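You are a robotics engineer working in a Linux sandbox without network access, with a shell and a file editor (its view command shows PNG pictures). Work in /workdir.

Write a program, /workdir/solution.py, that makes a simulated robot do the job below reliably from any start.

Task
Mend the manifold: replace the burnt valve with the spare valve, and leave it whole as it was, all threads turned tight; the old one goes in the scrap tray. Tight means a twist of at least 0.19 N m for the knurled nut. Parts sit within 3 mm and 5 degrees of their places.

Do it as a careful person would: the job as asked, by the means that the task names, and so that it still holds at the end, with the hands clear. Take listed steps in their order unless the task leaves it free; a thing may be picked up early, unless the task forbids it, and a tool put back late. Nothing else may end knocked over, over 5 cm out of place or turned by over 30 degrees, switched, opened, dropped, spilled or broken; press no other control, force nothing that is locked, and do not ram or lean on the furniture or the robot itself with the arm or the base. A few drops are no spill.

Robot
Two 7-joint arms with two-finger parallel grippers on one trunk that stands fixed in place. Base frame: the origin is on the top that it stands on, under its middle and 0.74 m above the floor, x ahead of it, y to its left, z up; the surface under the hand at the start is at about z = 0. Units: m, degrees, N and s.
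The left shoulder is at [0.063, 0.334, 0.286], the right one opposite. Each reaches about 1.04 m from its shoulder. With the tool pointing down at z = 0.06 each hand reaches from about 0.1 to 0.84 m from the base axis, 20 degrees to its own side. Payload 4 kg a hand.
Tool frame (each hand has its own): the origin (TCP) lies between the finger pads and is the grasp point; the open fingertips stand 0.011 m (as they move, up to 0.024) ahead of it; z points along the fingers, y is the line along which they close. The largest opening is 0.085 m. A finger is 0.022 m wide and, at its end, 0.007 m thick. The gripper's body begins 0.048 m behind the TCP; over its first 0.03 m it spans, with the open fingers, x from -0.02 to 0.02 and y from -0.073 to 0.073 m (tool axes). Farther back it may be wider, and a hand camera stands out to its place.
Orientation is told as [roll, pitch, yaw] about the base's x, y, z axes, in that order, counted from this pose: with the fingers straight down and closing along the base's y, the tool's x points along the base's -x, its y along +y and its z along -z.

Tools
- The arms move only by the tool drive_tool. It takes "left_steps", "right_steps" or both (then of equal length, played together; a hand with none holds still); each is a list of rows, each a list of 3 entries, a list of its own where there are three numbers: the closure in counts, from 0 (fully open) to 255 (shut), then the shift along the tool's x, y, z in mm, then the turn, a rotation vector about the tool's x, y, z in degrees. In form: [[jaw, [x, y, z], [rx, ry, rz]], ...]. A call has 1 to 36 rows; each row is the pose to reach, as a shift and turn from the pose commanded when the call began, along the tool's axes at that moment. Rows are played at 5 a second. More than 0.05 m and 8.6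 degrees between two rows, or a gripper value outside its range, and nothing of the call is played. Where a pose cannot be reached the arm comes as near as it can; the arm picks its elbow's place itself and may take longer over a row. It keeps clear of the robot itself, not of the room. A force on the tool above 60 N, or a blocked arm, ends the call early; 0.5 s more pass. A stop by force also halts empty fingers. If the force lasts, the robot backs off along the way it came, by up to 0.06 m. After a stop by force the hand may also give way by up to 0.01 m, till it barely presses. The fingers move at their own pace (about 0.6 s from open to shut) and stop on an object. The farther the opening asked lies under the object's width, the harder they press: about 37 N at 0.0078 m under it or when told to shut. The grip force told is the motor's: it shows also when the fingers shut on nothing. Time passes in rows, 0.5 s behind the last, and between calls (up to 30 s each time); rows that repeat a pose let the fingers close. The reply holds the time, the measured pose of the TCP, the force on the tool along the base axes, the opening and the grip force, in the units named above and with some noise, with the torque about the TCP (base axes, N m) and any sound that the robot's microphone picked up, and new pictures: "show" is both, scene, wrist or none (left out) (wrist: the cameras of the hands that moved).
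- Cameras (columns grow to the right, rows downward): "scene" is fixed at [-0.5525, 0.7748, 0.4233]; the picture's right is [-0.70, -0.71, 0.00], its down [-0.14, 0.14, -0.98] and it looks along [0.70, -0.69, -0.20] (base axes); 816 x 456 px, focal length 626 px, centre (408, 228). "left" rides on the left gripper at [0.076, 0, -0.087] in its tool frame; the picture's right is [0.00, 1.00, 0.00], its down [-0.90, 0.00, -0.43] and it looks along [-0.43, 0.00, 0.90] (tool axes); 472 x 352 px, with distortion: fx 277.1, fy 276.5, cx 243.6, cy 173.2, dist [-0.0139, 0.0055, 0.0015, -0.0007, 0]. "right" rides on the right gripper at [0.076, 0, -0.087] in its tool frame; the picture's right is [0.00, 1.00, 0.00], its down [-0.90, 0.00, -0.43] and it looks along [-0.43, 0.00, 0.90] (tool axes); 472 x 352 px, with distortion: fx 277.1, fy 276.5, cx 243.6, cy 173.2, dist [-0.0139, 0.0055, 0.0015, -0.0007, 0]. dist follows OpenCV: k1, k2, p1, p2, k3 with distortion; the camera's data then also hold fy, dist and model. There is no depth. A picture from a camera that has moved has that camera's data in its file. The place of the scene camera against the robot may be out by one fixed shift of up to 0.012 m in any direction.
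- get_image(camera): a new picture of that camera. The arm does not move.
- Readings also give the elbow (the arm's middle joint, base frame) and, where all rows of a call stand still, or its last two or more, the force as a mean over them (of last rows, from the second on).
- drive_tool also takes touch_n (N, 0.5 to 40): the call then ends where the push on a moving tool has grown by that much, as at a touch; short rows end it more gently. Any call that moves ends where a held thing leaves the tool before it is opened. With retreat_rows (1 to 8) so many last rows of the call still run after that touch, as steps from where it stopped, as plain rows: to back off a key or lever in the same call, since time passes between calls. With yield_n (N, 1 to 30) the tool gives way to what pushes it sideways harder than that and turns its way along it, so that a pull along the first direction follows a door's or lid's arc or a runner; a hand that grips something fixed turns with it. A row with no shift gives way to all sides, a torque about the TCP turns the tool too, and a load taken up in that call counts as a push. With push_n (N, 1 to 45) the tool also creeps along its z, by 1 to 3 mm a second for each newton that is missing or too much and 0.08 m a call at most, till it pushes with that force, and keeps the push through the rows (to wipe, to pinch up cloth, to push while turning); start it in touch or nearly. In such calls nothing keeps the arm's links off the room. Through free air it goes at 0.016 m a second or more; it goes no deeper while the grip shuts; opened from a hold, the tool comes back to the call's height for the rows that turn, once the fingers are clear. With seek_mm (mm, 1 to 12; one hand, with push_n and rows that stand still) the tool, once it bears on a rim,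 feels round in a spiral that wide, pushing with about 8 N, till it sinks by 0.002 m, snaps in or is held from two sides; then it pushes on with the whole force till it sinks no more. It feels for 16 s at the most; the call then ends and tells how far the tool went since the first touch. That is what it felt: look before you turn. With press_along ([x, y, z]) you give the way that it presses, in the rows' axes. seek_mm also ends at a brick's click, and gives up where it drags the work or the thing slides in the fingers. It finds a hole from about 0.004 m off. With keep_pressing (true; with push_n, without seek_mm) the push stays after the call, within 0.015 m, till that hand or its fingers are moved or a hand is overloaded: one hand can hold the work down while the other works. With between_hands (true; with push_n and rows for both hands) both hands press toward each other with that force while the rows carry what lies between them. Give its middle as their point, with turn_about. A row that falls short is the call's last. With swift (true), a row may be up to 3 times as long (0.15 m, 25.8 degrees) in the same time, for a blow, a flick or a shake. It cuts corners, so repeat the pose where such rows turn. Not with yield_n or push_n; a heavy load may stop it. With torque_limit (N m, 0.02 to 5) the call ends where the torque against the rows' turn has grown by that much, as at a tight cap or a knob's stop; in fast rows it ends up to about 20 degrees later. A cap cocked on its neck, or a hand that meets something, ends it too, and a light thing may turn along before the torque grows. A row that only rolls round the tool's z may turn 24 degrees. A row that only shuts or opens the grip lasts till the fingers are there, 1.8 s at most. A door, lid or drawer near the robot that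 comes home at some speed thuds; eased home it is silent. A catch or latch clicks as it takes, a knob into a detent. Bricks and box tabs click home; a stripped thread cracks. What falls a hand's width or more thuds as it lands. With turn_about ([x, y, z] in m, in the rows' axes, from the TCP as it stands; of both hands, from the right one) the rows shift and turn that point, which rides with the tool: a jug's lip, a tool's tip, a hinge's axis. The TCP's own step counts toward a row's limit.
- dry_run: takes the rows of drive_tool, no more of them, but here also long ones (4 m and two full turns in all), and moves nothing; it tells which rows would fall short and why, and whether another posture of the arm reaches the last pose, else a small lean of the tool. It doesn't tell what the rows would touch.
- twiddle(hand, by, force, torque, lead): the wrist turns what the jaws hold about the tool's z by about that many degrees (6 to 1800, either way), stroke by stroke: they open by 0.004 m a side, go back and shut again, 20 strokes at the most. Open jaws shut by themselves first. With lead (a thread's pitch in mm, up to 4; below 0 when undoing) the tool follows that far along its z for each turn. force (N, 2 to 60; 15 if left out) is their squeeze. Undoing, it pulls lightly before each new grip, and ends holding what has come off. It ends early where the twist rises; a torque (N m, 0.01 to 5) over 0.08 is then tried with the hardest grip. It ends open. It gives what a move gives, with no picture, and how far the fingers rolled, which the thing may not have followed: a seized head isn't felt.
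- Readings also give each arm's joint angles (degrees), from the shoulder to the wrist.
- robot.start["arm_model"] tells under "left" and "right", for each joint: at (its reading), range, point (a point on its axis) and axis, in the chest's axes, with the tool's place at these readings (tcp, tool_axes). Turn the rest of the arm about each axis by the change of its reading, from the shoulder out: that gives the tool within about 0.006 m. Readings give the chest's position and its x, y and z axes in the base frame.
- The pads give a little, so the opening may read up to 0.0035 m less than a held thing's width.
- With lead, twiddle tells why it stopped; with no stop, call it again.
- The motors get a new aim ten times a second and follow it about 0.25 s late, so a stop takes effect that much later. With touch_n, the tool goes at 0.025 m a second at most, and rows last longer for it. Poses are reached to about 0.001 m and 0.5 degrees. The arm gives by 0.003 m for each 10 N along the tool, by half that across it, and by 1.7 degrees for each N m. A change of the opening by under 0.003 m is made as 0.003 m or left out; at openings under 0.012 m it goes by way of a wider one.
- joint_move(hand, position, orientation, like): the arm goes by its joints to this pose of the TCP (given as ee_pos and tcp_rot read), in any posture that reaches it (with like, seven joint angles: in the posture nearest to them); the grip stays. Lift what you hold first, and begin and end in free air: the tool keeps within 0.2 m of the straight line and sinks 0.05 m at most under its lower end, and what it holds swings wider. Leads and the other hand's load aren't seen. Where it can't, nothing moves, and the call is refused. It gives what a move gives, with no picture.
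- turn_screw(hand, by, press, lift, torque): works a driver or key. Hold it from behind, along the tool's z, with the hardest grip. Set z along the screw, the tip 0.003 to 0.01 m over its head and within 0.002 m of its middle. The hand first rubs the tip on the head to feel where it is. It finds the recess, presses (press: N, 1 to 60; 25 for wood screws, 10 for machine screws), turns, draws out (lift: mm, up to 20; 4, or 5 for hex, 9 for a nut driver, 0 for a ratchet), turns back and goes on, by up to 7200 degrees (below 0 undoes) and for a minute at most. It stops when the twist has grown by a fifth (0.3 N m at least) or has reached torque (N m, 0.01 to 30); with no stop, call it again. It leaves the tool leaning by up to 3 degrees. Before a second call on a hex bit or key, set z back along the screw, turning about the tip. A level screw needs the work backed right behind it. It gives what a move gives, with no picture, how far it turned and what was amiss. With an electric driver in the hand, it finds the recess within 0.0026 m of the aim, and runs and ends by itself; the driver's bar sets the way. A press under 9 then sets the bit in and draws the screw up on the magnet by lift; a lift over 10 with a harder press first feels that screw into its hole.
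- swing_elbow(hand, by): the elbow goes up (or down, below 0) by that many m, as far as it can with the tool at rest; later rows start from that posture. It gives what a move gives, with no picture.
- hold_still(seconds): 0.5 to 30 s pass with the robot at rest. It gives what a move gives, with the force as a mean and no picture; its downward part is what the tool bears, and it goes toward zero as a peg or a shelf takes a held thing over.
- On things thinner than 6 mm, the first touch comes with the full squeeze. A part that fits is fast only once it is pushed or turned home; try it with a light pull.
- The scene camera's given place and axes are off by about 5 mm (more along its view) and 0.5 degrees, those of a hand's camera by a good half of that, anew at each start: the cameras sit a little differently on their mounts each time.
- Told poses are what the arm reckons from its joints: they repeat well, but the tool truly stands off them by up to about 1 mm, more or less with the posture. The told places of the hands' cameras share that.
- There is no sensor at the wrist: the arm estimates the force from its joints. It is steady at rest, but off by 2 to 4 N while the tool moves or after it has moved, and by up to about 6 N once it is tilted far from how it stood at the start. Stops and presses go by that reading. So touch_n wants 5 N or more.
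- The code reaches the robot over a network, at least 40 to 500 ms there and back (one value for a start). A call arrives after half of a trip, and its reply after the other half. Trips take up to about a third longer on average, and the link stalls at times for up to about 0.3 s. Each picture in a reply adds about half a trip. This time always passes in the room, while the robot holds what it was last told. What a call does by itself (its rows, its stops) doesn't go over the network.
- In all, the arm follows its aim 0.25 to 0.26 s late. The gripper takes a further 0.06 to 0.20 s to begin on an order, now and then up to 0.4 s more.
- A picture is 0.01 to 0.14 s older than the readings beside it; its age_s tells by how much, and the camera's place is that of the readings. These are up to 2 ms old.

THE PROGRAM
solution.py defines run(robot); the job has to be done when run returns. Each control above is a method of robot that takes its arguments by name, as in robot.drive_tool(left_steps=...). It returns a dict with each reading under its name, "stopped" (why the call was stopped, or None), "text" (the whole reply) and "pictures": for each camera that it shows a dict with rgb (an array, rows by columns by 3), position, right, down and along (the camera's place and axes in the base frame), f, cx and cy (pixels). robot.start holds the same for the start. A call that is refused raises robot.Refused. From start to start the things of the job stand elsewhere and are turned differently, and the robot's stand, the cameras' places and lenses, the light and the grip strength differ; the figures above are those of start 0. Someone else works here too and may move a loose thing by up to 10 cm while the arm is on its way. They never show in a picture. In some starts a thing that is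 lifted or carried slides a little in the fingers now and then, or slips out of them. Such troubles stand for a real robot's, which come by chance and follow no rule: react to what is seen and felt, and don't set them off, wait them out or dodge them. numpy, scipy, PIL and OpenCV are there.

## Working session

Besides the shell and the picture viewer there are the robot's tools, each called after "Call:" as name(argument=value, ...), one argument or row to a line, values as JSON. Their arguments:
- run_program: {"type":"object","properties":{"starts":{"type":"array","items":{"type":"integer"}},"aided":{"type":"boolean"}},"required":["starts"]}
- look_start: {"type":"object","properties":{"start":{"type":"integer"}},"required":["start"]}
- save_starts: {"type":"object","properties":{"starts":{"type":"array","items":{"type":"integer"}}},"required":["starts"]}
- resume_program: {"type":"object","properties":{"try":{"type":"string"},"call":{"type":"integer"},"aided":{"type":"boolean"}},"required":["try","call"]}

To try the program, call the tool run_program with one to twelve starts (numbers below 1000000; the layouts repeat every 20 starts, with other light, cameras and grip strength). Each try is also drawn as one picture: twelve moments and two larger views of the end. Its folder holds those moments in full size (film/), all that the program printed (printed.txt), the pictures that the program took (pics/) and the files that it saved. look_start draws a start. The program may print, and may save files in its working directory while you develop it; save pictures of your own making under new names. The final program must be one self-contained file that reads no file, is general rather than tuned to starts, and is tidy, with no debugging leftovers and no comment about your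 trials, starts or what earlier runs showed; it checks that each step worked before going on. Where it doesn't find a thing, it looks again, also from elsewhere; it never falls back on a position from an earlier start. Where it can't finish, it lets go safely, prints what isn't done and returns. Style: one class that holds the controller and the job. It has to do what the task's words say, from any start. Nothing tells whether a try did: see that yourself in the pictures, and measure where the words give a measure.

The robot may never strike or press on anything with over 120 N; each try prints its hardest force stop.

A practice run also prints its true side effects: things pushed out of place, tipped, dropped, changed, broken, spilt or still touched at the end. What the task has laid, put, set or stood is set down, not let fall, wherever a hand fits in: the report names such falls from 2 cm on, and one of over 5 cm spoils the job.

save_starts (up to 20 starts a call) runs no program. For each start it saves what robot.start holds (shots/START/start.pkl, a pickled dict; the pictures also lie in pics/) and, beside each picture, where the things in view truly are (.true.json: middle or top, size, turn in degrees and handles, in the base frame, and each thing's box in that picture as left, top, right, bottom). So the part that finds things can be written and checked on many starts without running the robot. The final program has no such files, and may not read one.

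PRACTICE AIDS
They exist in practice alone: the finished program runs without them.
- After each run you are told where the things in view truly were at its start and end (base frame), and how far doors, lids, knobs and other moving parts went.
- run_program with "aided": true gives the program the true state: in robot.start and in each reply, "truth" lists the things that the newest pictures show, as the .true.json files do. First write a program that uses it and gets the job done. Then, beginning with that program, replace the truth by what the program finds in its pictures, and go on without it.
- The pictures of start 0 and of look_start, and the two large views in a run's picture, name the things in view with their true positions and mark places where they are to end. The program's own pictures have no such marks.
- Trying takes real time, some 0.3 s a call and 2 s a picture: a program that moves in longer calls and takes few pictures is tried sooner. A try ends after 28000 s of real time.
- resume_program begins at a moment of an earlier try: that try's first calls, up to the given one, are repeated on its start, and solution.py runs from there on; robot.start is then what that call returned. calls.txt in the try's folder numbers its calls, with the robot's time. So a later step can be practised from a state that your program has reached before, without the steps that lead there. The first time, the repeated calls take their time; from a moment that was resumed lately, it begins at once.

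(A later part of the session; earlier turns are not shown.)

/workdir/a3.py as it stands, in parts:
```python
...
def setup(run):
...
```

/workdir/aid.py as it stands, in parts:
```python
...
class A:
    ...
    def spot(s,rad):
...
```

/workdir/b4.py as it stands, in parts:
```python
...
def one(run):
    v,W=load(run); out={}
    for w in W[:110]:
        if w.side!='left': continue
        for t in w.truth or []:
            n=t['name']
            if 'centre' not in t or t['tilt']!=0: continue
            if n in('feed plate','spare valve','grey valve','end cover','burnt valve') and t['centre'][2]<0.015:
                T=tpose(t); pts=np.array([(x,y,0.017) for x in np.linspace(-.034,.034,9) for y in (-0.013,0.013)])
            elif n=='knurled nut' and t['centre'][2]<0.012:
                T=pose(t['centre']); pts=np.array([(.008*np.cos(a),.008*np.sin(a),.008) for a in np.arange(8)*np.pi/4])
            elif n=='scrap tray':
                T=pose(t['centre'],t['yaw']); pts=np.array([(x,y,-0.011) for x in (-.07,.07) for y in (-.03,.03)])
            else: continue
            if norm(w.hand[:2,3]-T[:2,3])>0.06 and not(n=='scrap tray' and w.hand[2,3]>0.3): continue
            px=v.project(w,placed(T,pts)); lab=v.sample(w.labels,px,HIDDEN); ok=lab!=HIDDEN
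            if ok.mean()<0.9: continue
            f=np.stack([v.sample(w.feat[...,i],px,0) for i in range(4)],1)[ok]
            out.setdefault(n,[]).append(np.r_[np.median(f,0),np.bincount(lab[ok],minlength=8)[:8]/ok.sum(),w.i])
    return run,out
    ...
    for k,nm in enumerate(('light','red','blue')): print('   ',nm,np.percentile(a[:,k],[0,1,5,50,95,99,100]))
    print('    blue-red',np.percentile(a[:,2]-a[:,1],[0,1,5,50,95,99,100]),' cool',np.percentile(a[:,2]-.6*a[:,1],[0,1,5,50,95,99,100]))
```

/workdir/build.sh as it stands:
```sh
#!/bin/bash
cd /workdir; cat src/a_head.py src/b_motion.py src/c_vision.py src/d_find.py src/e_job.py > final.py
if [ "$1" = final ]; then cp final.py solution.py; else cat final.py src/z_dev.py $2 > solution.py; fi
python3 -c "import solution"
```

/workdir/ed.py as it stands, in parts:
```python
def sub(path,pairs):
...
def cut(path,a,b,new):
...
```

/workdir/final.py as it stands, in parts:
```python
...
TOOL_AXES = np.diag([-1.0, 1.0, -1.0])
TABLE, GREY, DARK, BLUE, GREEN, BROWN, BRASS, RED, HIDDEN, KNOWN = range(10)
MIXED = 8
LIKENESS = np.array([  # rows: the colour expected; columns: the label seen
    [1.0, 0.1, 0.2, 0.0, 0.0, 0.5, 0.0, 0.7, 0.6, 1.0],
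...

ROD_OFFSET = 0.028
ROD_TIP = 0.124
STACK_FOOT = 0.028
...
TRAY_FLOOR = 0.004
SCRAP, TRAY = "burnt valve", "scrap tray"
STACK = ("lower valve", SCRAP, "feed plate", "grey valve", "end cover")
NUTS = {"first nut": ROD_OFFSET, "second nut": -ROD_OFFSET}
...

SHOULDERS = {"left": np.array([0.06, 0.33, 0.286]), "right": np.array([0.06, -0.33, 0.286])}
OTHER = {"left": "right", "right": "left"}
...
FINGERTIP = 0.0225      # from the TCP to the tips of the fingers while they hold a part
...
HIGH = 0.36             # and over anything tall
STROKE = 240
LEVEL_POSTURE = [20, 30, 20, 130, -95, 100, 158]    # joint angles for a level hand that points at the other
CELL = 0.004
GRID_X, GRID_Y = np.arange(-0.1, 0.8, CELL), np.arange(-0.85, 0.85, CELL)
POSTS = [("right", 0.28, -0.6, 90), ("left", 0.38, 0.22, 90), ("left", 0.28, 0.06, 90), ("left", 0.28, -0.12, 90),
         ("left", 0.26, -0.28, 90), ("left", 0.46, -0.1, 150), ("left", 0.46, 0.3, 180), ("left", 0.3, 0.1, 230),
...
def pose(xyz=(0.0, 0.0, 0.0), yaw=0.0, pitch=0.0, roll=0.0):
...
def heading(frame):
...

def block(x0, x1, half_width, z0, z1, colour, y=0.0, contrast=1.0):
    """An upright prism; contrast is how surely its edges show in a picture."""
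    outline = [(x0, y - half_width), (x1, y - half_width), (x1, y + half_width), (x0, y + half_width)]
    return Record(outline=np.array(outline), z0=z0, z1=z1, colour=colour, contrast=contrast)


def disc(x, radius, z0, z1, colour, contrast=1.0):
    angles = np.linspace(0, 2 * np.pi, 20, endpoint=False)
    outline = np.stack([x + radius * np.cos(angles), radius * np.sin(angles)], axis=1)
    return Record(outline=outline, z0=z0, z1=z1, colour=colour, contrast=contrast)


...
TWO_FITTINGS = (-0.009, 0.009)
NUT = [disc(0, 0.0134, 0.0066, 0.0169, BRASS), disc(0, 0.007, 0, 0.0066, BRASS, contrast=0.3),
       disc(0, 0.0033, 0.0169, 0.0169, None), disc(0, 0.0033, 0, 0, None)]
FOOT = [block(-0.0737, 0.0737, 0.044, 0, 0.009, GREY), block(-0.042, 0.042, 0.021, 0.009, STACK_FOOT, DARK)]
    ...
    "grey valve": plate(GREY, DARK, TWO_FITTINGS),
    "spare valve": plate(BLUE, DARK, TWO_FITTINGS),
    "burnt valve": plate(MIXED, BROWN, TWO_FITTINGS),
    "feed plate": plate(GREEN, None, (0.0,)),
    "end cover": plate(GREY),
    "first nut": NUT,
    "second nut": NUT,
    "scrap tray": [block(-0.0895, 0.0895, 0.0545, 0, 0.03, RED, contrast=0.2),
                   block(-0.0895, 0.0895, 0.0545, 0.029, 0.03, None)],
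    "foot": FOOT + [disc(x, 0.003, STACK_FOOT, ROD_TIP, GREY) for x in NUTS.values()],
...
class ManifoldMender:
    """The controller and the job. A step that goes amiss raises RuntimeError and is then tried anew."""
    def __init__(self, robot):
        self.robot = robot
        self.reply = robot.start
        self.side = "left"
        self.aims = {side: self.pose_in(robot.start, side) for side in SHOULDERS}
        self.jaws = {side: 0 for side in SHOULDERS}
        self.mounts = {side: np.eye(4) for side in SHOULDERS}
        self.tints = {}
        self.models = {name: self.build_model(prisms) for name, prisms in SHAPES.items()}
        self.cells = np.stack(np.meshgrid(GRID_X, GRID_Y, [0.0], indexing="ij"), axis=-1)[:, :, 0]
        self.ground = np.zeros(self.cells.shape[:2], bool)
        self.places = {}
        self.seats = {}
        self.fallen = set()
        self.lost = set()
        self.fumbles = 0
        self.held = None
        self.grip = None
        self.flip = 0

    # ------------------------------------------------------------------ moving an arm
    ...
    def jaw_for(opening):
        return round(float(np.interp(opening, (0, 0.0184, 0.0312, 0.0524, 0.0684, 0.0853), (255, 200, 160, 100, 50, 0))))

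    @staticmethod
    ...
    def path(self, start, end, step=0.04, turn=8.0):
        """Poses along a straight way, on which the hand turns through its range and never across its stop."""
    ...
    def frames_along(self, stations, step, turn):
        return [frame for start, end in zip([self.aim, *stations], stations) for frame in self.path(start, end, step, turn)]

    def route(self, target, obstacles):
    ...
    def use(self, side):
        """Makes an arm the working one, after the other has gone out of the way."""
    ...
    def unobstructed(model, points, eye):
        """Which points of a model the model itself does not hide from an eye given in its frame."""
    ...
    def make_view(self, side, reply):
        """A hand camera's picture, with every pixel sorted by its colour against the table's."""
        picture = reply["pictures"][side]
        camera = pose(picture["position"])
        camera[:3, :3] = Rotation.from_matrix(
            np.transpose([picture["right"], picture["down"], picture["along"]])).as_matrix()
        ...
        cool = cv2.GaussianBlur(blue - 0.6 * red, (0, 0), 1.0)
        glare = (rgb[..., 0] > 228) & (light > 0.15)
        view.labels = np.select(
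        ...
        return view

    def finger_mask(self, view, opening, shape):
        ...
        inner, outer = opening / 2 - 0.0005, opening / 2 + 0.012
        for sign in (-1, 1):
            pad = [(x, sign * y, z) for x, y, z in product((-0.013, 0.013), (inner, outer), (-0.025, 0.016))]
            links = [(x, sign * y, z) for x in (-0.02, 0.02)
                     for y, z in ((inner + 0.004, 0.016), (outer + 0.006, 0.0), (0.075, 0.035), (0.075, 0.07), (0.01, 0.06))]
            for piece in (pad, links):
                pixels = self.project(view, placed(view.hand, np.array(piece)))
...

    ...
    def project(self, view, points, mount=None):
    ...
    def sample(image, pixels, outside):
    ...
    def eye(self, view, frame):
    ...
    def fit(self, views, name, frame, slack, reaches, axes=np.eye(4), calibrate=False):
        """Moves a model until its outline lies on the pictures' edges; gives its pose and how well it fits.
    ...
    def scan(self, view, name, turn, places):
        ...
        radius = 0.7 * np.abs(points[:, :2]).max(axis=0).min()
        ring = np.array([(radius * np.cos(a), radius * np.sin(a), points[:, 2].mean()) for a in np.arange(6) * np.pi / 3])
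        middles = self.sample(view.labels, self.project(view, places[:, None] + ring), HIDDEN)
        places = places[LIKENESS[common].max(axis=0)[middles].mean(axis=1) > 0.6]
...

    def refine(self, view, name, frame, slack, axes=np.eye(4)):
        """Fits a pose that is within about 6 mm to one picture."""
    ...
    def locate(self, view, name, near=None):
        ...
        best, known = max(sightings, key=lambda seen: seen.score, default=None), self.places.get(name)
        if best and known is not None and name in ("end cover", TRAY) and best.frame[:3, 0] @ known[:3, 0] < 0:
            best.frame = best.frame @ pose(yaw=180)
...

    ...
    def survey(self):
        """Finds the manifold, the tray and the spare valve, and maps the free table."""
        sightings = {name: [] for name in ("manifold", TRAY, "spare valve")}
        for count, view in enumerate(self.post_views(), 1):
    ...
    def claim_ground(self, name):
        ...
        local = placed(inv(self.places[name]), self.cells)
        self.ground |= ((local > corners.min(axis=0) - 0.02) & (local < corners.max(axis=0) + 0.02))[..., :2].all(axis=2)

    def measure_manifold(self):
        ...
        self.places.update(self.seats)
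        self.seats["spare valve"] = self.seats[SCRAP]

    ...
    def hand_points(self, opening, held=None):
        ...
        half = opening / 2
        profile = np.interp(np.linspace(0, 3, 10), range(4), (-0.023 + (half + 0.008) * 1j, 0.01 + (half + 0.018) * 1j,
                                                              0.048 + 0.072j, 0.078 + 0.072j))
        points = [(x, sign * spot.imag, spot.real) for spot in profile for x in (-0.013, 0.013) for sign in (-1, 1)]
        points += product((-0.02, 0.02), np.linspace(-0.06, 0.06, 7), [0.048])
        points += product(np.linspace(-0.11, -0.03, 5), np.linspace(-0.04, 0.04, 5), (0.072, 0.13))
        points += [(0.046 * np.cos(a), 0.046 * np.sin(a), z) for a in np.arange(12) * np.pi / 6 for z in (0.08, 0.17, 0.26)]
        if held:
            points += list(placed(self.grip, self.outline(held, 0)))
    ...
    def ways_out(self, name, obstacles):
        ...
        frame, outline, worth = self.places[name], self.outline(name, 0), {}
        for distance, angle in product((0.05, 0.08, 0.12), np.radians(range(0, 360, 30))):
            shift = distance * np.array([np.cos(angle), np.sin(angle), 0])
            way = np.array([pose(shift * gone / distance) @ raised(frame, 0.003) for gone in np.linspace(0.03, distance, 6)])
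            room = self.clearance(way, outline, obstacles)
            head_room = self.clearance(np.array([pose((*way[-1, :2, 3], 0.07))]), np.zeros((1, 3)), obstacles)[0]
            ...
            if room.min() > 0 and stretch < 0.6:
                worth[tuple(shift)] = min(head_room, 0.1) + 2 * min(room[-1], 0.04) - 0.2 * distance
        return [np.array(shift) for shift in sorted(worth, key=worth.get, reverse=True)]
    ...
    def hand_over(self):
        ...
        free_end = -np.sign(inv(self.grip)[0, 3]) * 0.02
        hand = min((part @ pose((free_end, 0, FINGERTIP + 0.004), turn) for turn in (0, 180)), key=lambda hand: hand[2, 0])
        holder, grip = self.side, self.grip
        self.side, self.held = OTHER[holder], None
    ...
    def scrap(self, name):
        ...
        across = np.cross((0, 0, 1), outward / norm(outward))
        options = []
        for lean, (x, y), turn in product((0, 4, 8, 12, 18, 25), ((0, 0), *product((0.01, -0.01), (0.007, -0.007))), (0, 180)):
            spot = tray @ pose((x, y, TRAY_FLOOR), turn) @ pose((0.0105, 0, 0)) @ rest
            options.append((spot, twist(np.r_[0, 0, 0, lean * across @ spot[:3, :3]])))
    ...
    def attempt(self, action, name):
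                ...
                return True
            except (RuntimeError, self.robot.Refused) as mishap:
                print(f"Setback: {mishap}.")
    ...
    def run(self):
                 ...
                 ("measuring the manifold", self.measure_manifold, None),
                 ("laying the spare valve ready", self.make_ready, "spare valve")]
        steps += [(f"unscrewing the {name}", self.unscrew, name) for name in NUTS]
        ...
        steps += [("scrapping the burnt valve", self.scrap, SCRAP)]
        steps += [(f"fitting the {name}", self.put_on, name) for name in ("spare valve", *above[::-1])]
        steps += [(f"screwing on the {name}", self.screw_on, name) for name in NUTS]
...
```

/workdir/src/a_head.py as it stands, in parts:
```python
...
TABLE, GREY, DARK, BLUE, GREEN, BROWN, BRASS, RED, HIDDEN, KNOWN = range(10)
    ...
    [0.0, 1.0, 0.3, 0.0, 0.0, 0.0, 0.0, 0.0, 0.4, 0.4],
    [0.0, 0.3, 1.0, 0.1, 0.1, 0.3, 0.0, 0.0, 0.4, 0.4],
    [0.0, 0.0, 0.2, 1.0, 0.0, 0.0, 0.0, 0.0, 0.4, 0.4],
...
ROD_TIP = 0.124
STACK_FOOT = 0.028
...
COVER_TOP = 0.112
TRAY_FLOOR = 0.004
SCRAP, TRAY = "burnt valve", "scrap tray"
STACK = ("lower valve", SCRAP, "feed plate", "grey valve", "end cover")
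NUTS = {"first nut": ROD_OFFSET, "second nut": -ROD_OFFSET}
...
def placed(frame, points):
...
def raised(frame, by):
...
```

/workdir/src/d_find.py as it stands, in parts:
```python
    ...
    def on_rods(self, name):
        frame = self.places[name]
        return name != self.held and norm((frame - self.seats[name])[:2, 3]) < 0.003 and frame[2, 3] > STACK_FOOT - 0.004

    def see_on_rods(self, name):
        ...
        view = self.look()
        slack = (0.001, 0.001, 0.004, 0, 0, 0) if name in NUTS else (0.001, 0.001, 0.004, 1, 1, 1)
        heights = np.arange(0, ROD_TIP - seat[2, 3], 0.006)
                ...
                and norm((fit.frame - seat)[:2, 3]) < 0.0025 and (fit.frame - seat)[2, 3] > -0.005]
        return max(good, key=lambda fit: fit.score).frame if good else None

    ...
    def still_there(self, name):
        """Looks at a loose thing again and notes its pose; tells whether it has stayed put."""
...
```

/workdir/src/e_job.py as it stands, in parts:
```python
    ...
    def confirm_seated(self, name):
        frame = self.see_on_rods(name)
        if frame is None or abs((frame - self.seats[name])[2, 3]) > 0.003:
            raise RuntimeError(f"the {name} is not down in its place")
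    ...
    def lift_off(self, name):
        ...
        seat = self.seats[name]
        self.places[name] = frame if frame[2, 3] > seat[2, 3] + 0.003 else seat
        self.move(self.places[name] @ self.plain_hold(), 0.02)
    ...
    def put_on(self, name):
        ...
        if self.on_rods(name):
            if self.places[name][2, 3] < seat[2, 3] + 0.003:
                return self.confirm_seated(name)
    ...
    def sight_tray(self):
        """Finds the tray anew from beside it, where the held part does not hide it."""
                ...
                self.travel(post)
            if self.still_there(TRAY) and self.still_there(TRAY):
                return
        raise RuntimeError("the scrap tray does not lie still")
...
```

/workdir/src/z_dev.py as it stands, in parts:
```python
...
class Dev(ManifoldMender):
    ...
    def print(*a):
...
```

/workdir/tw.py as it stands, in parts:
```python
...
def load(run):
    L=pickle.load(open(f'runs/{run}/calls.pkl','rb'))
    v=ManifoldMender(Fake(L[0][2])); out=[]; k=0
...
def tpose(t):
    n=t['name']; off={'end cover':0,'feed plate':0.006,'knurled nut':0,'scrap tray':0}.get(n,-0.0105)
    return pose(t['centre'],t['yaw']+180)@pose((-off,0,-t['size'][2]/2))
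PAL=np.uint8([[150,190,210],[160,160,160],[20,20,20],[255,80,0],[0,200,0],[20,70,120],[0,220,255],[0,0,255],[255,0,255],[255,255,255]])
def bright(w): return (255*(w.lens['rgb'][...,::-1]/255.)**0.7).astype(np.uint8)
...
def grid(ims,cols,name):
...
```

```bash
cd /workdir; python3 - <<'EOF'
exec(open('ed.py').read())
cut(D,'        slack = (0.001, 0.001, 0.004, 0, 0, 0) if name in NUTS','        return max(good','''        slacks = [(0.001, 0.001, 0.004, *turns) for turns in ([(0, 0, 0)] if name in NUTS else [(0, 0, 1), (1, 1, 1)])]
        heights = np.arange(0, ROD_TIP - seat[2, 3], 0.006)
        fits = [self.refine(view, name, raised(seat, height), slack) for height, slack in product(heights, slacks)]
        good = [fit for fit in fits if fit.edges > 0.68 and fit.colours > 0.55
                and norm((fit.frame - seat)[:2, 3]) < 0.003 and (fit.frame - seat)[2, 3] > -SEATED]
''')
sub(A,[('TRAY_FLOOR = 0.004\n','TRAY_FLOOR = 0.004\nSEATED = 0.0035         # how near to its seat a part on the rods must be seen\n')])
sub(E,[('abs((frame - self.seats[name])[2, 3]) > 0.003:','(frame - self.seats[name])[2, 3] > SEATED:'),
('frame if frame[2, 3] > seat[2, 3] + 0.003 else seat','frame if frame[2, 3] > seat[2, 3] + SEATED else seat'),
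('if self.places[name][2, 3] < seat[2, 3] + 0.003:','if self.places[name][2, 3] < seat[2, 3] + SEATED:'),
('''        self.still_there(TRAY)
        if not self.in_tray''','''        if not self.still_there(TRAY):
            self.sight_tray()
        if not self.in_tray''')])
sub(D,[('norm((frame - self.seats[name])[:2, 3]) < 0.003 and frame[2, 3] > STACK_FOOT - 0.004','norm((frame - self.seats[name])[:2, 3]) < SEATED and frame[2, 3] > STACK_FOOT - SEATED')])
EOF
sed -n '/def see_on_rods/,/def search/p' src/d_find.py; cat ed.py
for r in runs/01[3-8]*; do grep -H "GRIP grey" $r/log.txt | grep -E "e0\.[67]" | cut -c1-150| head -2; done; for r in runs/01[3-8]*; do grep -H "LOC feed" $r/log.txt | grep -E "c0\.[67]" | cut -c1-150 | head -1; done
```

```text
    def see_on_rods(self, name):
        """Looks down on the manifold; gives the pose of a part that is uppermost on the rods, or None."""
        seat = self.seats[name]
        self.travel(backed(seat @ pose(yaw=self.flip), CARRY))
        view = self.look()
        slacks = [(0.001, 0.001, 0.004, *turns) for turns in ([(0, 0, 0)] if name in NUTS else [(0, 0, 1), (1, 1, 1)])]
        heights = np.arange(0, ROD_TIP - seat[2, 3], 0.006)
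        fits = [self.refine(view, name, raised(seat, height), slack) for height, slack in product(heights, slacks)]
        good = [fit for fit in fits if fit.edges > 0.68 and fit.colours > 0.55
                and norm((fit.frame - seat)[:2, 3]) < 0.003 and (fit.frame - seat)[2, 3] > -SEATED]
        return max(good, key=lambda fit: fit.score).frame if good else None

    def search(self, name):
def sub(path,pairs):
    path='src/'+path
    s=open(path).read()
    for a,b in pairs:
        assert s.count(a)==1,(path,s.count(a),a[:60])
        s=s.replace(a,b)
    open(path,'w').write(s)
def cut(path,a,b,new):
    path='src/'+path
    s=open(path).read(); i=s.index(a); j=s.index(b,i) if b else len(s)
    open(path,'w').write(s[:i]+new+s[j:])
A,B,C,D,E,Z='a_head.py','b_motion.py','c_vision.py','d_find.py','e_job.py','z_dev.py'
runs/017_start22/log.txt:   GRIP grey valve [-2.0, 9.2, -17.1] y-90.1 t90.0 n27 e0.78 c0.94 ERR [-1.0, 0.0, 7.1] dyaw -88.8 ttilt 90
runs/017_start22/log.txt:   GRIP grey valve [-1.3, 8.2, -11.0] y-42.4 t89.9 n27 e0.76 c0.73 ERR [-2.9, -7.5, 9.6] dyaw 5.1 ttilt 50
runs/017_start31/log.txt:   GRIP grey valve [0.1, -8.5, -19.1] y-76.8 t89.8 n27 e0.78 c0.87 ERR [0.6, 1.3, 10.2] dyaw 37.9 ttilt 98
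runs/017_start31/log.txt:   GRIP grey valve [-0.0, -8.5, -19.6] y-66.7 t89.7 n27 e0.73 c0.90 ERR [0.9, 6.3, 7.4] dyaw 3.6 ttilt 130
runs/014_start27/log.txt:   LOC feed plate [321.1, -190.1, 0.0] y60.2 t0.0 e1.00 c0.79 ERR [0.1, 1.1, -0.5] dyaw 0.2 ttilt 0
runs/014_start32/log.txt:   LOC feed plate [391.9, -227.6, 0.0] y29.8 t0.0 e1.00 c0.74 ERR [1.1, 1.4, -0.5] dyaw -0.2 ttilt 0
runs/015_start15/log.txt:   LOC feed plate [46.3, -108.4, 8.9] y100.7 t11.9 e1.00 c0.79 ERR [0.6, -0.0, 0.0] dyaw 0.7 ttilt 12
runs/015_start20/log.txt:   LOC feed plate [139.1, 1.6, 0.0] y90.2 t0.0 e0.99 c0.78 ERR [-0.9, -0.4, -0.5] dyaw 0.2 ttilt 0
runs/015_start21/log.txt:   LOC feed plate [185.4, -42.4, 22.9] y70.1 t78.7 e0.68 c0.71 ERR [11.5, -8.8, -0.2] dyaw -13.9 ttilt 155
runs/015_start34/log.txt:   LOC feed plate [137.7, -101.7, 7.6] y121.2 t25.5 e1.00 c0.78 ERR [-1.2, 1.2, -1.6] dyaw 0.2 ttilt 25
runs/017_start20/log.txt:   LOC feed plate [116.9, -70.3, 0.0] y149.8 t0.0 e0.93 c0.78 ERR [-0.3, -0.3, -0.5] dyaw -0.2 ttilt 0
runs/017_start22/log.txt:   LOC feed plate [157.0, -123.3, 0.0] y41.0 t0.0 e0.92 c0.79 ERR [-2.4, 1.6, -4.5] dyaw 2.0 ttilt 6
```

```bash
cd /workdir; ./build.sh; cat > b13.py <<'EOF'
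from a3 import *
ims=[]
for run in ('014_start32','017_start20','014_start27','013_start21'):
    v,W=setup(run); n=0
    for name in ('feed plate','grey valve'):
      w=[w for w in W if any(t.startswith('LOC '+name+' [') for t in w.tags)][0]
      t=[t for t in w.truth if t['name']==name and 'centre' in t and t['centre'][2]<0.02][0]; T=tpose(t)
      o=v.refine(w,name,T,(0.006,0.006,0,0,0,8)); print(run,w.i,name,o.edges,o.colours)
      px=v.project(w,placed(o.frame,v.models[name].corners)); lo=np.maximum(px.min(0)-8,0).astype(int); hi=(px.max(0)+8).astype(int)
      for im in (bright(w),PAL[w.labels]): ims.append(cv2.resize(im[lo[1]:hi[1],lo[0]:hi[0]],None,fx=1.5,fy=1.5,interpolation=cv2.INTER_NEAREST))
grid(ims,8,'v/t.png')
EOF
python3 b13.py
```

```text
014_start32 136 feed plate 1.0 0.888614050600268
014_start32 119 grey valve 1.0 0.9058509616568955
017_start20 152 feed plate 1.0 0.9774026234123734
017_start20 136 grey valve 0.994413407821229 0.9881891019900713
014_start27 138 feed plate 1.0 0.8462858800543952
014_start27 122 grey valve 0.994413407821229 0.9867127397388301
013_start21 137 feed plate 1.0 0.7702292868507951
013_start21 121 grey valve 0.9664804469273743 0.6808974379919034
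```

View /workdir/v/t.png

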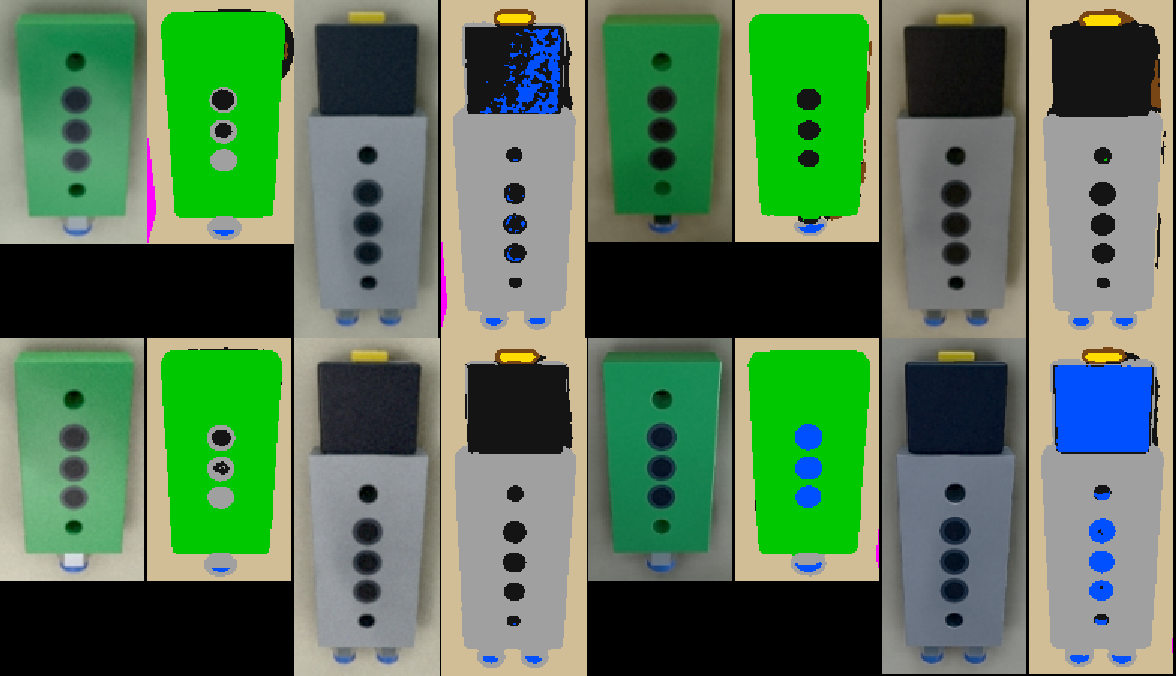

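```bash
cd /workdir; cat b4.py; cat > b14.py <<'EOF'
exec(open('tw.py').read())
from multiprocessing import Pool
import json
def one(run):
    L=pickle.load(open(f'runs/{run}/calls.pkl','rb'))
    keep={}
    orig=ManifoldMender.table_tint
    def tt(s,view,tint,fingers):
        t=orig(s,view,tint,fingers); view.rel=(tint-t).astype(np.float16); return t
    ManifoldMender.table_tint=tt
    v,W=load(run); ManifoldMender.table_tint=orig
    out=[]
    for w in W:
        for t in w.truth or []:
            if 'centre' not in t or t['tilt']>3 or t['centre'][2]>0.02: continue
            n=t['name']
            if n not in('spare valve','grey valve','feed plate','end cover','burnt valve'): continue
            if not any(q.startswith('LOC '+n+' [') for q in w.tags): continue
            T=tpose(t); m=v.models[n]; o=v.refine(w,n,T,(0.006,0.006,0,0,0,8))
            if o.edges<0.85: continue
            top=m.normals[:,2]>0.9; top&=v.unobstructed(m,m.points,v.eye(w,o.frame))
            px=v.project(w,placed(o.frame,m.points[top])); ok=v.sample(w.labels,px,HIDDEN)!=HIDDEN
            val=np.stack([v.sample(w.rel[...,i],px,0) for i in range(3)],1)[ok]; col=m.colours[top][ok]; x=m.points[top][ok,0]
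            for c in set(col.tolist()):
                for part,sel in (('coil',x<-0.043),('body',np.abs(x)<0.041)):
                    if (sel&(col==c)).sum()>5: out.append((run,w.i,w.side,n,c,part,np.median(val[sel&(col==c)].astype(float),0),o.colours))
    return out
runs=sorted(r for r in os.listdir('runs') if r.startswith(('014','013','008')) and os.path.exists(f'runs/{r}/calls.pkl'))
def safe(r):
    try: return one(r)
    except Exception as e: print(r,repr(e)); return []
with Pool(2) as p: R=sum(p.map(safe,runs),[])
pickle.dump(R,open('v/cols.pkl','wb'))
EOF
time python3 b14.py; cat > b15.py <<'EOF'
import pickle,numpy as np,matplotlib; matplotlib.use('Agg'); import matplotlib.pyplot as P
R=pickle.load(open('v/cols.pkl','rb'))
f,ax=P.subplots(1,2,figsize=(16,7))
for k in sorted({r[3:6] for r in R}):
    a=np.array([r[6] for r in R if r[3:6]==k]); ax[0].scatter(a[:,0],a[:,2]-a[:,1],s=6,label=str(k)); ax[1].scatter(a[:,1],a[:,2],s=6)
ax[0].legend(); ax[0].set_xlabel('light'); ax[0].set_ylabel('blue-red'); ax[1].set_xlabel('red'); ax[1].set_ylabel('blue'); ax[0].grid(); ax[1].grid(); P.tight_layout(); P.savefig('v/t.png')
EOF
python3 b15.py
```

```text
import sys,glob,os,pickle
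src=open('tw.py').read().replace("exec(open('final.py').read())","exec(open('final.py').read().replace('        balanced = cv2','        view.feat=np.dstack([light,red,blue,rgb.max(2)])\\n        balanced = cv2'))")
exec(src)
from multiprocessing import Pool
def one(run):
    v,W=load(run); out={}
    for w in W[:110]:
        if w.side!='left': continue
        for t in w.truth or []:
            n=t['name']
            if 'centre' not in t or t['tilt']!=0: continue
            if n in('feed plate','spare valve','grey valve','end cover','burnt valve') and t['centre'][2]<0.015:
                T=tpose(t); pts=np.array([(x,y,0.017) for x in np.linspace(-.034,.034,9) for y in (-0.013,0.013)])
            elif n=='knurled nut' and t['centre'][2]<0.012:
                T=pose(t['centre']); pts=np.array([(.008*np.cos(a),.008*np.sin(a),.008) for a in np.arange(8)*np.pi/4])
            elif n=='scrap tray':
                T=pose(t['centre'],t['yaw']); pts=np.array([(x,y,-0.011) for x in (-.07,.07) for y in (-.03,.03)])
            else: continue
            if norm(w.hand[:2,3]-T[:2,3])>0.06 and not(n=='scrap tray' and w.hand[2,3]>0.3): continue
            px=v.project(w,placed(T,pts)); lab=v.sample(w.labels,px,HIDDEN); ok=lab!=HIDDEN
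            if ok.mean()<0.9: continue
            f=np.stack([v.sample(w.feat[...,i],px,0) for i in range(4)],1)[ok]
            out.setdefault(n,[]).append(np.r_[np.median(f,0),np.bincount(lab[ok],minlength=8)[:8]/ok.sum(),w.i])
    return run,out
runs=[os.path.basename(r) for r in sorted(glob.glob('runs/01[034]_*'))]
with Pool(os.cpu_count()) as p: R=p.map(one,runs)
pickle.dump(R,open('v/col.pkl','wb'))
np.set_printoptions(precision=2,suppress=True,linewidth=150)
for n,L in (('feed plate',GREEN),('spare valve',BLUE),('grey valve',GREY),('end cover',GREY),('knurled nut',BRASS),('scrap tray',RED),('burnt valve',GREY)):
    a=np.array([x for r,o in R for x in o.get(n,[])]); print(n,len(a),'right',np.percentile(a[:,4+L],[0,1,5,20]))
    for k,nm in enumerate(('light','red','blue')): print('   ',nm,np.percentile(a[:,k],[0,1,5,50,95,99,100]))
    print('    blue-red',np.percentile(a[:,2]-a[:,1],[0,1,5,50,95,99,100]),' cool',np.percentile(a[:,2]-.6*a[:,1],[0,1,5,50,95,99,100]))
real	0m46.636s
user	1m25.909s
sys	0m3.321s
Traceback (most recent call last):
  File "/workdir/b15.py", line 1, in <module>
    import pickle,numpy as np,matplotlib; matplotlib.use('Agg'); import matplotlib.pyplot as P
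    ^^^^^^^^^^^^^^^^^^^^^^^^^^^^^^^^^^^^
ModuleNotFoundError: No module named 'matplotlib'
```

```bash
cd /workdir; cat > b15.py <<'EOF'
import pickle,numpy as np
np.set_printoptions(precision=2,suppress=True,linewidth=170)
R=pickle.load(open('v/cols.pkl','rb'))
print(len({r[0] for r in R}))
for k in sorted({r[3:6] for r in R}):
    a=np.array([r[6] for r in R if r[3:6]==k]); q=[0,5,50,95,100]
    print(k,len(a),'light',np.percentile(a[:,0],q),'b-r',np.percentile(a[:,2]-a[:,1],q),'red',np.percentile(a[:,1],q),'blue',np.percentile(a[:,2],q))
a=np.array([(r[6][0],r[6][2]-r[6][1],r[6][1]) for r in R if r[4]==2 and r[6][2]-r[6][1]>0.6 and r[5]=='coil']); print(a[np.argsort(a[:,1])][-12:])
a=np.array([(r[6][0],r[6][2]-r[6][1],r[6][1]) for r in R if r[4]==3]); print(a[np.argsort(a[:,1])][:8]);print(a[np.argsort(a[:,0])][:8])
EOF
python3 b15.py
```

```text
22
('burnt valve', 2, 'body') 17 light [-1.86 -1.82 -1.55 -1.35 -1.32] b-r [-0.26 -0.21  0.08  0.46  0.69] red [-0.23 -0.13  0.03  0.15  0.15] blue [-0.13 -0.1   0.11  0.33  0.45]
('burnt valve', 5, 'coil') 17 light [-1.29 -1.25 -1.12 -1.02 -1.02] b-r [-1.29 -1.28 -1.16 -0.92 -0.84] red [0.44 0.44 0.46 0.52 0.57] blue [-0.82 -0.81 -0.68 -0.46 -0.37]
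('burnt valve', 8, 'body') 17 light [-0.91 -0.9  -0.81 -0.77 -0.76] b-r [-0.75 -0.73 -0.61 -0.34 -0.31] red [0.25 0.25 0.27 0.31 0.32] blue [-0.47 -0.45 -0.32 -0.05 -0.02]
('end cover', 1, 'body') 47 light [-0.48 -0.44 -0.21  0.48  0.48] b-r [0.17 0.17 0.19 0.22 0.23] red [-0.08 -0.07 -0.05 -0.04 -0.03] blue [0.12 0.13 0.14 0.18 0.18]
('feed plate', 2, 'body') 107 light [-2.2  -2.09 -1.51 -1.01 -1.  ] b-r [-0.11  0.02  0.42  0.7   1.03] red [-1.03 -0.99 -0.38 -0.06  0.02] blue [-0.38 -0.36 -0.07  0.25  0.46]
('feed plate', 4, 'body') 107 light [-1.17 -1.09 -0.9  -0.49 -0.41] b-r [0.33 0.37 0.73 1.14 1.3 ] red [-1.88 -1.82 -1.32 -0.74 -0.66] blue [-0.76 -0.7  -0.58 -0.37 -0.3 ]
('grey valve', 1, 'body') 51 light [-0.41 -0.37 -0.24 -0.16 -0.15] b-r [0.22 0.23 0.25 0.31 0.32] red [-0.1  -0.09 -0.07 -0.06 -0.06] blue [0.16 0.17 0.18 0.22 0.22]
('grey valve', 2, 'body') 51 light [-2.15 -2.07 -1.81 -1.3  -1.16] b-r [-0.17 -0.01  0.31  0.77  0.93] red [-0.41 -0.37 -0.12  0.04  0.05] blue [-0.11  0.01  0.21  0.41  0.52]
('grey valve', 2, 'coil') 51 light [-2.26 -2.24 -2.01 -1.83 -1.63] b-r [-0.21 -0.12  0.42  0.84  0.98] red [-0.43 -0.35 -0.1   0.1   0.12] blue [-0.1  -0.01  0.27  0.5   0.59]
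('spare valve', 2, 'body') 123 light [-2.07 -1.94 -1.54 -1.16 -1.01] b-r [-0.04  0.21  1.41  1.74  1.93] red [-1.05 -0.94 -0.64 -0.04  0.04] blue [-0.    0.18  0.71  0.85  0.91]
('spare valve', 2, 'coil') 123 light [-2.41 -2.3  -2.13 -1.66 -1.38] b-r [-0.23  0.    0.27  0.76  0.96] red [-0.46 -0.36 -0.04  0.07  0.12] blue [-0.12  0.02  0.25  0.43  0.56]
('spare valve', 3, 'body') 123 light [-0.96 -0.92 -0.81 -0.5  -0.37] b-r [1.14 1.44 1.92 2.32 2.45] red [-1.6  -1.48 -1.1  -0.64 -0.42] blue [0.71 0.77 0.82 0.86 0.88]
[[-1.89  0.72 -0.33]
 [-1.95  0.73 -0.36]
 [-2.09  0.76 -0.32]
 [-1.95  0.77 -0.43]
 [-1.95  0.89 -0.36]
 [-2.    0.93 -0.38]
 [-1.97  0.94 -0.38]
 [-1.96  0.95 -0.46]
 [-1.92  0.95 -0.38]
 [-2.    0.96 -0.42]
 [-1.94  0.96 -0.38]
 [-1.95  0.98 -0.43]]
[[-0.37  1.14 -0.42]
 [-0.39  1.16 -0.43]
 [-0.51  1.27 -0.52]
 [-0.45  1.28 -0.57]
 [-0.48  1.3  -0.54]
 [-0.5   1.33 -0.61]
 [-0.47  1.44 -0.64]
 [-0.48  1.44 -0.66]]
[[-0.96  1.88 -1.09]
 [-0.95  2.02 -1.2 ]
 [-0.95  2.13 -1.29]
 [-0.93  2.44 -1.58]
 [-0.93  1.86 -1.04]
 [-0.93  1.99 -1.17]
 [-0.93  2.45 -1.58]
 [-0.92  2.05 -1.22]]
```

```bash
cd /workdir; python3 - <<'EOF'
exec(open('ed.py').read())
sub(A,[('    [0.0, 0.3, 1.0, 0.1, 0.1, 0.3, 0.0, 0.0, 0.4, 0.4],','    [0.0, 0.3, 1.0, 0.4, 0.4, 0.3, 0.0, 0.0, 0.4, 0.4],')])
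cut(C,'        glare = (rgb','        balanced =','''        rules = [(HIDDEN, fingers), (RED, red > 0.9), (GREEN, (red < -0.25) & (blue < -0.1)),
                 (BLUE, blue - red > np.where(light > -1.45, 0.75, 1.25)), (BRASS, (blue < -0.85) & (light > -1.75)),
                 (DARK, light < -1.45), (GREY, cool > 0.05), (BRASS, (rgb[..., 0] > 228) & (light > 0.15)),
                 (BROWN, cool < -0.2), (TABLE, light > -0.8)]
        view.labels = np.select([test for _, test in rules], [label for label, _ in rules], DARK).astype(np.uint8)
''')
EOF
./build.sh; python3 b13.py; python3 b14.py; python3 - <<'EOF'
import pickle,numpy as np
R=pickle.load(open('/workdir/v/cols.pkl','rb'))
for n in sorted({r[3] for r in R}): print(n,np.percentile([r[7] for r in R if r[3]==n],[0,2,10,50]).round(2))
EOF
```

```text
014_start32 136 feed plate 1.0 0.888614050600268
014_start32 119 grey valve 1.0 0.9881891019900713
017_start20 152 feed plate 1.0 0.9823353219019347
017_start20 136 grey valve 0.994413407821229 0.9881891019900713
014_start27 138 feed plate 1.0 0.8462858800543952
014_start27 122 grey valve 0.994413407821229 0.9867127397388301
013_start21 137 feed plate 1.0 0.9823353219019347
013_start21 121 grey valve 0.9664804469273743 0.9896654642413124
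burnt valve [0.85 0.85 0.88 0.93]
end cover [1. 1. 1. 1.]
feed plate [0.81 0.81 0.82 0.84]
grey valve [0.92 0.92 0.95 0.98]
spare valve [0.81 0.84 0.88 0.92]
```

```bash
cd /workdir; grep -l Traceback runs/01[3-8]*/log.txt; cat > mv.py <<'EOF'
import pickle,sys,os,numpy as np
for run in sorted(os.listdir('runs')):
    if not run.startswith(tuple(sys.argv[1:])): continue
    L=pickle.load(open(f'runs/{run}/calls.pkl','rb')); last={}; out=[]
    for i,(n,a,r) in enumerate(L):
        if isinstance(r,str): continue
        for t in r.get('truth') or []:
            if 'centre' in t and t['name'] in('scrap tray','spare valve','valve leaflet'):
                c=np.array(t['centre']); p=last.get(t['name'])
                if p is not None and np.linalg.norm(c-p[0])>0.012 and abs(c[2]-p[0][2])<0.002 and c[2]<0.02: out.append((t['name'],p[1],i,np.round((c-p[0])[:2]*1000).tolist()))
                last[t['name']]=(c,i)
    print(run,out)
EOF
python3 mv.py 013 014; awk 'length>120' final.py | wc -l; awk 'length>120 {print FILENAME": "FNR": "length}' src/[a-e]*.py
```

```text
013_start13 []
013_start15 []
013_start18 []
013_start19 []
013_start20 []
013_start21 []
013_start22 []
013_start30 []
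013_start31 []
013_start8 []
014_start15 []
014_start23 []
014_start24 []
014_start25 []
014_start26 []
014_start27 []
014_start28 []
014_start29 []
014_start32 []
014_start33 []
014_start34 []
014_start8 []
10
src/b_motion.py: 47: 121
src/b_motion.py: 147: 124
src/c_vision.py: 86: 125
src/c_vision.py: 230: 122
src/d_find.py: 110: 121
src/d_find.py: 141: 123
src/d_find.py: 251: 124
src/d_find.py: 338: 125
src/e_job.py: 90: 123
src/e_job.py: 344: 127
```

```bash
cd /workdir; cat > b16.py <<'EOF'
from a3 import *
ims=[]
for run in ('018_start29','018_start15','015_start34'):
  v,W=setup(run); seen=set()
  for w in W:
    if any(t.startswith('GRIP end') for t in w.tags):
        t=[t for t in w.truth if t['name']=='end cover' and 'centre' in t]
        if not t: continue
        k=round(t[0]['tilt']/180)
        if k in seen: continue
        seen.add(k); print(run,w.i,t[0]['tilt']); ims.append(cv2.resize(bright(w)[100:345,150:330],None,fx=1.6,fy=1.6,interpolation=cv2.INTER_CUBIC))
grid(ims,6,'v/t.png')
EOF
python3 b16.py
```

```text
018_start29 101 1
018_start29 289 130
018_start15 101 0
018_start15 405 180
015_start34 125 0
015_start34 441 180
```

View /workdir/v/t.png

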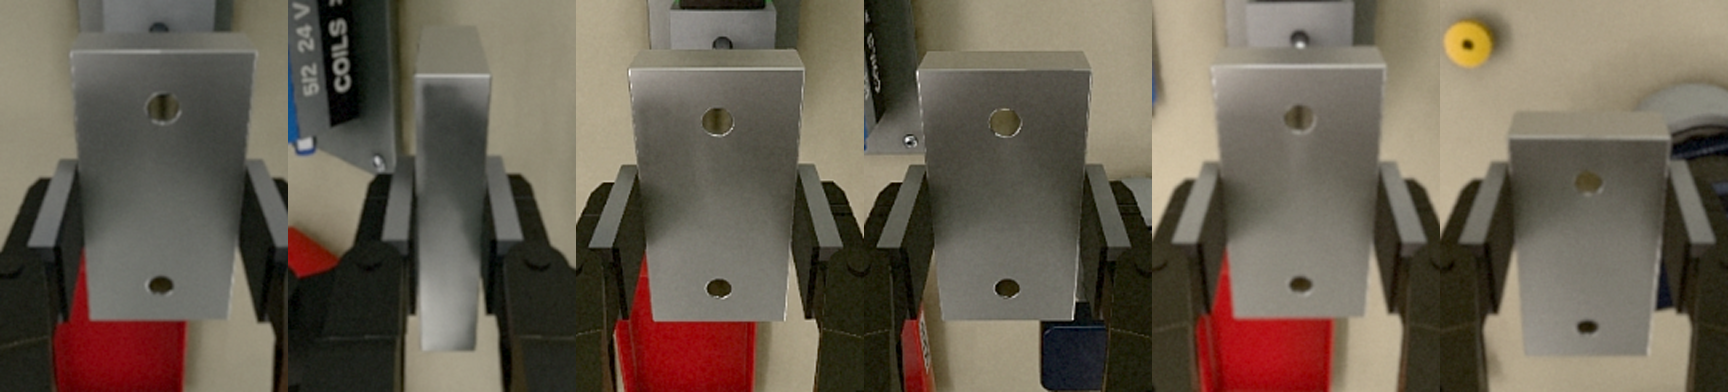

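```bash
cd /workdir; python3 - <<'EOF'
exec(open('ed.py').read())
sub(B,[('''        return round(float(np.interp(opening, (0, 0.0184, 0.0312, 0.0524, 0.0684, 0.0853), (255, 200, 160, 100, 50, 0))))
''','''        return round(float(np.interp(opening, JAW_OPENINGS, JAW_COUNTS)))
'''),
('''        return [frame for start, end in zip([self.aim, *stations], stations) for frame in self.path(start, end, step, turn)]
''','''        legs = zip([self.aim, *stations], stations)
        return [frame for start, end in legs for frame in self.path(start, end, step, turn)]
'''),
('''        self.mounts = {side: np.eye(4) for side in SHOULDERS}
        self.tints = {}
''','''        self.mounts = {side: np.eye(4) for side in SHOULDERS}   # each camera's error of place
        self.tints = {}                                         # the table's colour in each camera
'''),
('''        self.ground = np.zeros(self.cells.shape[:2], bool)
        self.places = {}
        self.seats = {}
        self.fallen = set()
        self.lost = set()
        self.fumbles = 0
        self.held = None
        self.grip = None
        self.flip = 0
''','''        self.ground = np.zeros(self.cells.shape[:2], bool)      # the cells seen to be table
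        self.places = {}                                        # where each thing was last seen or put
        self.seats = {}                                         # where each part belongs on the manifold
        self.fallen = set()                                     # parts that may lie any way up
        self.lost = set()                                       # parts that a search has missed
        self.fumbles = 0                                        # grasps that have failed in a row
        self.held = None
        self.grip = None                                        # the held part's pose in the hand's frame
        self.flip = 0                                           # the hand's heading against the manifold's
''')])
sub(A,[('STROKE = 240\n','STROKE = 240            # how far the hand turns a nut before it takes a new grip\nJAW_OPENINGS, JAW_COUNTS = (0, 0.0184, 0.0312, 0.0524, 0.0684, 0.0853), (255, 200, 160, 100, 50, 0)\n'),
('CELL = 0.004\n','CELL = 0.004            # the size of a cell in the map of the table\n'),
('POSTS = [("right"','# High places from which a hand looks over the table: the arm, x, y and the heading.\nPOSTS = [("right"'),
('SCRAP, TRAY = "burnt valve", "scrap tray"\n','SCRAP, SPARE, COVER, TRAY = "burnt valve", "spare valve", "end cover", "scrap tray"\n'),
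('"grey valve", "end cover")','"grey valve", COVER)'),
('    "spare valve": plate','    SPARE: plate'),('    "burnt valve": plate','    SCRAP: plate'),('    "end cover": plate','    COVER: plate'),
('''    "scrap tray": [block(-0.0895, 0.0895, 0.0545, 0, 0.03, RED, contrast=0.2),
                   block(-0.0895, 0.0895, 0.0545, 0.029, 0.03, None)],''','''    TRAY: [block(-0.0895, 0.0895, 0.0545, 0, 0.03, RED, contrast=0.2),
           block(-0.0895, 0.0895, 0.0545, 0.029, 0.03, None)],'''),
('ROD_OFFSET = 0.028\n','# The manifold, in the frame of its foot; the stack is listed from the bottom up.\nROD_OFFSET = 0.028\n'),
('SHOULDERS = {','# The robot.\nSHOULDERS = {'),
('TABLE, GREY, DARK, BLUE','\n# Labels for pixels: HIDDEN lies behind the hand, and KNOWN belongs to a thing that is not being sought.\nTABLE, GREY, DARK, BLUE'),
('MIXED = 8\n','MIXED = 8               # expected of a surface that has several colours\n'),
('NUT = [disc','\nNUT = [disc') ,
])
sub(C,[('''            links = [(x, sign * y, z) for x in (-0.02, 0.02)
                     for y, z in ((inner + 0.004, 0.016), (outer + 0.006, 0.0), (0.075, 0.035), (0.075, 0.07), (0.01, 0.06))]
''','''            links = [(x, sign * y, z) for x in (-0.02, 0.02) for y, z in profile]
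'''),
('''        for sign in (-1, 1):
            pad''','''        profile = (inner + 0.004, 0.016), (outer + 0.006, 0.0), (0.075, 0.035), (0.075, 0.07), (0.01, 0.06)
        for sign in (-1, 1):
            pad'''),
('''        ring = np.array([(radius * np.cos(a), radius * np.sin(a), points[:, 2].mean()) for a in np.arange(6) * np.pi / 3])
''','''        ring = circle(radius, 6, points[:, 2].mean())
''')])
sub(A,[('''def block(''','''def circle(radius, count, z=0.0):
    angles = np.linspace(0, 2 * np.pi, count, endpoint=False)
    return np.stack([radius * np.cos(angles), radius * np.sin(angles), np.full(count, z)], axis=1)


def block('''),
('''    angles = np.linspace(0, 2 * np.pi, 20, endpoint=False)
    outline = np.stack([x + radius * np.cos(angles), radius * np.sin(angles)], axis=1)
    return Record(outline=outline, z0''','''    return Record(outline=circle(radius, 20)[:, :2] + (x, 0), z0''')])
sub(D,[('''        self.ground |= ((local > corners.min(axis=0) - 0.02) & (local < corners.max(axis=0) + 0.02))[..., :2].all(axis=2)
''','''        near = (local > corners.min(axis=0) - 0.02) & (local < corners.max(axis=0) + 0.02)
        self.ground |= near[..., :2].all(axis=2)
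'''),
('''        return name != self.held and norm((frame - self.seats[name])[:2, 3]) < SEATED and frame[2, 3] > STACK_FOOT - SEATED
''','''        in_line = norm((frame - self.seats[name])[:2, 3]) < SEATED
        return name != self.held and in_line and frame[2, 3] > STACK_FOOT - SEATED
'''),
('''        points += [(0.046 * np.cos(a), 0.046 * np.sin(a), z) for a in np.arange(12) * np.pi / 6 for z in (0.08, 0.17, 0.26)]
''','''        points += [point for z in (0.08, 0.17, 0.26) for point in circle(0.046, 12, z)]
'''),
('''        profile = np.interp(np.linspace(0, 3, 10), range(4), (-0.023 + (half + 0.008) * 1j, 0.01 + (half + 0.018) * 1j,
                                                              0.048 + 0.072j, 0.078 + 0.072j))
        points = [(x, sign * spot.imag, spot.real) for spot in profile for x in (-0.013, 0.013) for sign in (-1, 1)]
''','''        bends = (half + 0.008, -0.023), (half + 0.018, 0.01), (0.072, 0.048), (0.072, 0.078)
        profile = np.vstack([np.linspace(lower, upper, 4) for lower, upper in zip(bends, bends[1:])])
        points = [(x, sign * y, z) for y, z in profile for x in (-0.013, 0.013) for sign in (-1, 1)]
'''),
('''        for distance, angle in product((0.05, 0.08, 0.12), np.radians(range(0, 360, 30))):
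            shift = distance * np.array([np.cos(angle), np.sin(angle), 0])
            way = np.array([pose(shift * gone / distance) @ raised(frame, 0.003) for gone in np.linspace(0.03, distance, 6)])
''','''        for distance, direction in product((0.05, 0.08, 0.12), circle(1, 12)):
            way = np.array([pose(gone * direction) @ raised(frame, 0.003) for gone in np.linspace(0.03, distance, 6)])
'''),
('worth[tuple(shift)] =','worth[tuple(distance * direction)] ='),
('''name in ("end cover", TRAY)''','name in (COVER, TRAY)'),
('("manifold", TRAY, "spare valve")','("manifold", TRAY, SPARE)'),
('self.seats["spare valve"]','self.seats[SPARE]')])
sub(E,[('''        hand = min((part @ pose((free_end, 0, FINGERTIP + 0.004), turn) for turn in (0, 180)), key=lambda hand: hand[2, 0])
''','''        hands = [part @ pose((free_end, 0, FINGERTIP + 0.004), turn) for turn in (0, 180)]
        hand = min(hands, key=lambda choice: choice[2, 0])
'''),
('''        options = []
        for lean, (x, y), turn in product((0, 4, 8, 12, 18, 25), ((0, 0), *product((0.01, -0.01), (0.007, -0.007))), (0, 180)):
''','''        options, shifts = [], [(0, 0), *product((0.01, -0.01), (0.007, -0.007))]
        for lean, (x, y), turn in product((0, 4, 8, 12, 18, 25), shifts, (0, 180)):
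'''),
('self.make_ready, "spare valve")','self.make_ready, SPARE)'),
('for name in ("spare valve", *above','for name in (SPARE, *above'),
('except (RuntimeError, self.robot.Refused) as mishap','except (RuntimeError, ValueError, self.robot.Refused) as mishap'),
])
EOF
cat build.sh; ./build.sh; awk 'length>120 {print FILENAME": "FNR": "length}' src/[a-e]*.py; python3 -m pyflakes final.py 2>&1 | head; sed -n 175,200p final.py
```

```text
#!/bin/bash
cd /workdir; cat src/a_head.py src/b_motion.py src/c_vision.py src/d_find.py src/e_job.py > final.py
if [ "$1" = final ]; then cp final.py solution.py; else cat final.py src/z_dev.py $2 > solution.py; fi
python3 -c "import solution"
python3.13: No module named pyflakes
SHAPES = {
    "lower valve": plate(GREY, DARK, TWO_FITTINGS),
    "grey valve": plate(GREY, DARK, TWO_FITTINGS),
    SPARE: plate(BLUE, DARK, TWO_FITTINGS),
    SCRAP: plate(MIXED, BROWN, TWO_FITTINGS),
    "feed plate": plate(GREEN, None, (0.0,)),
    COVER: plate(GREY),
    "first nut": NUT,
    "second nut": NUT,
    TRAY: [block(-0.0895, 0.0895, 0.0545, 0, 0.03, RED, contrast=0.2),
           block(-0.0895, 0.0895, 0.0545, 0.029, 0.03, None)],
    "foot": FOOT + [disc(x, 0.003, STACK_FOOT, ROD_TIP, GREY) for x in NUTS.values()],
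}
SHAPES["manifold"] = (
    FOOT + [p for level, name in enumerate(STACK) for p in moved(SHAPES[name], 0, STACK_FOOT + level * PLATE_PITCH)]
    + [p for x in NUTS.values() for p in moved(NUT, x, COVER_TOP)])




class ManifoldMender:
    """The controller and the job. A step that goes amiss raises RuntimeError and is then tried anew."""

    def __init__(self, robot):
        self.robot = robot
        self.reply = robot.start
```

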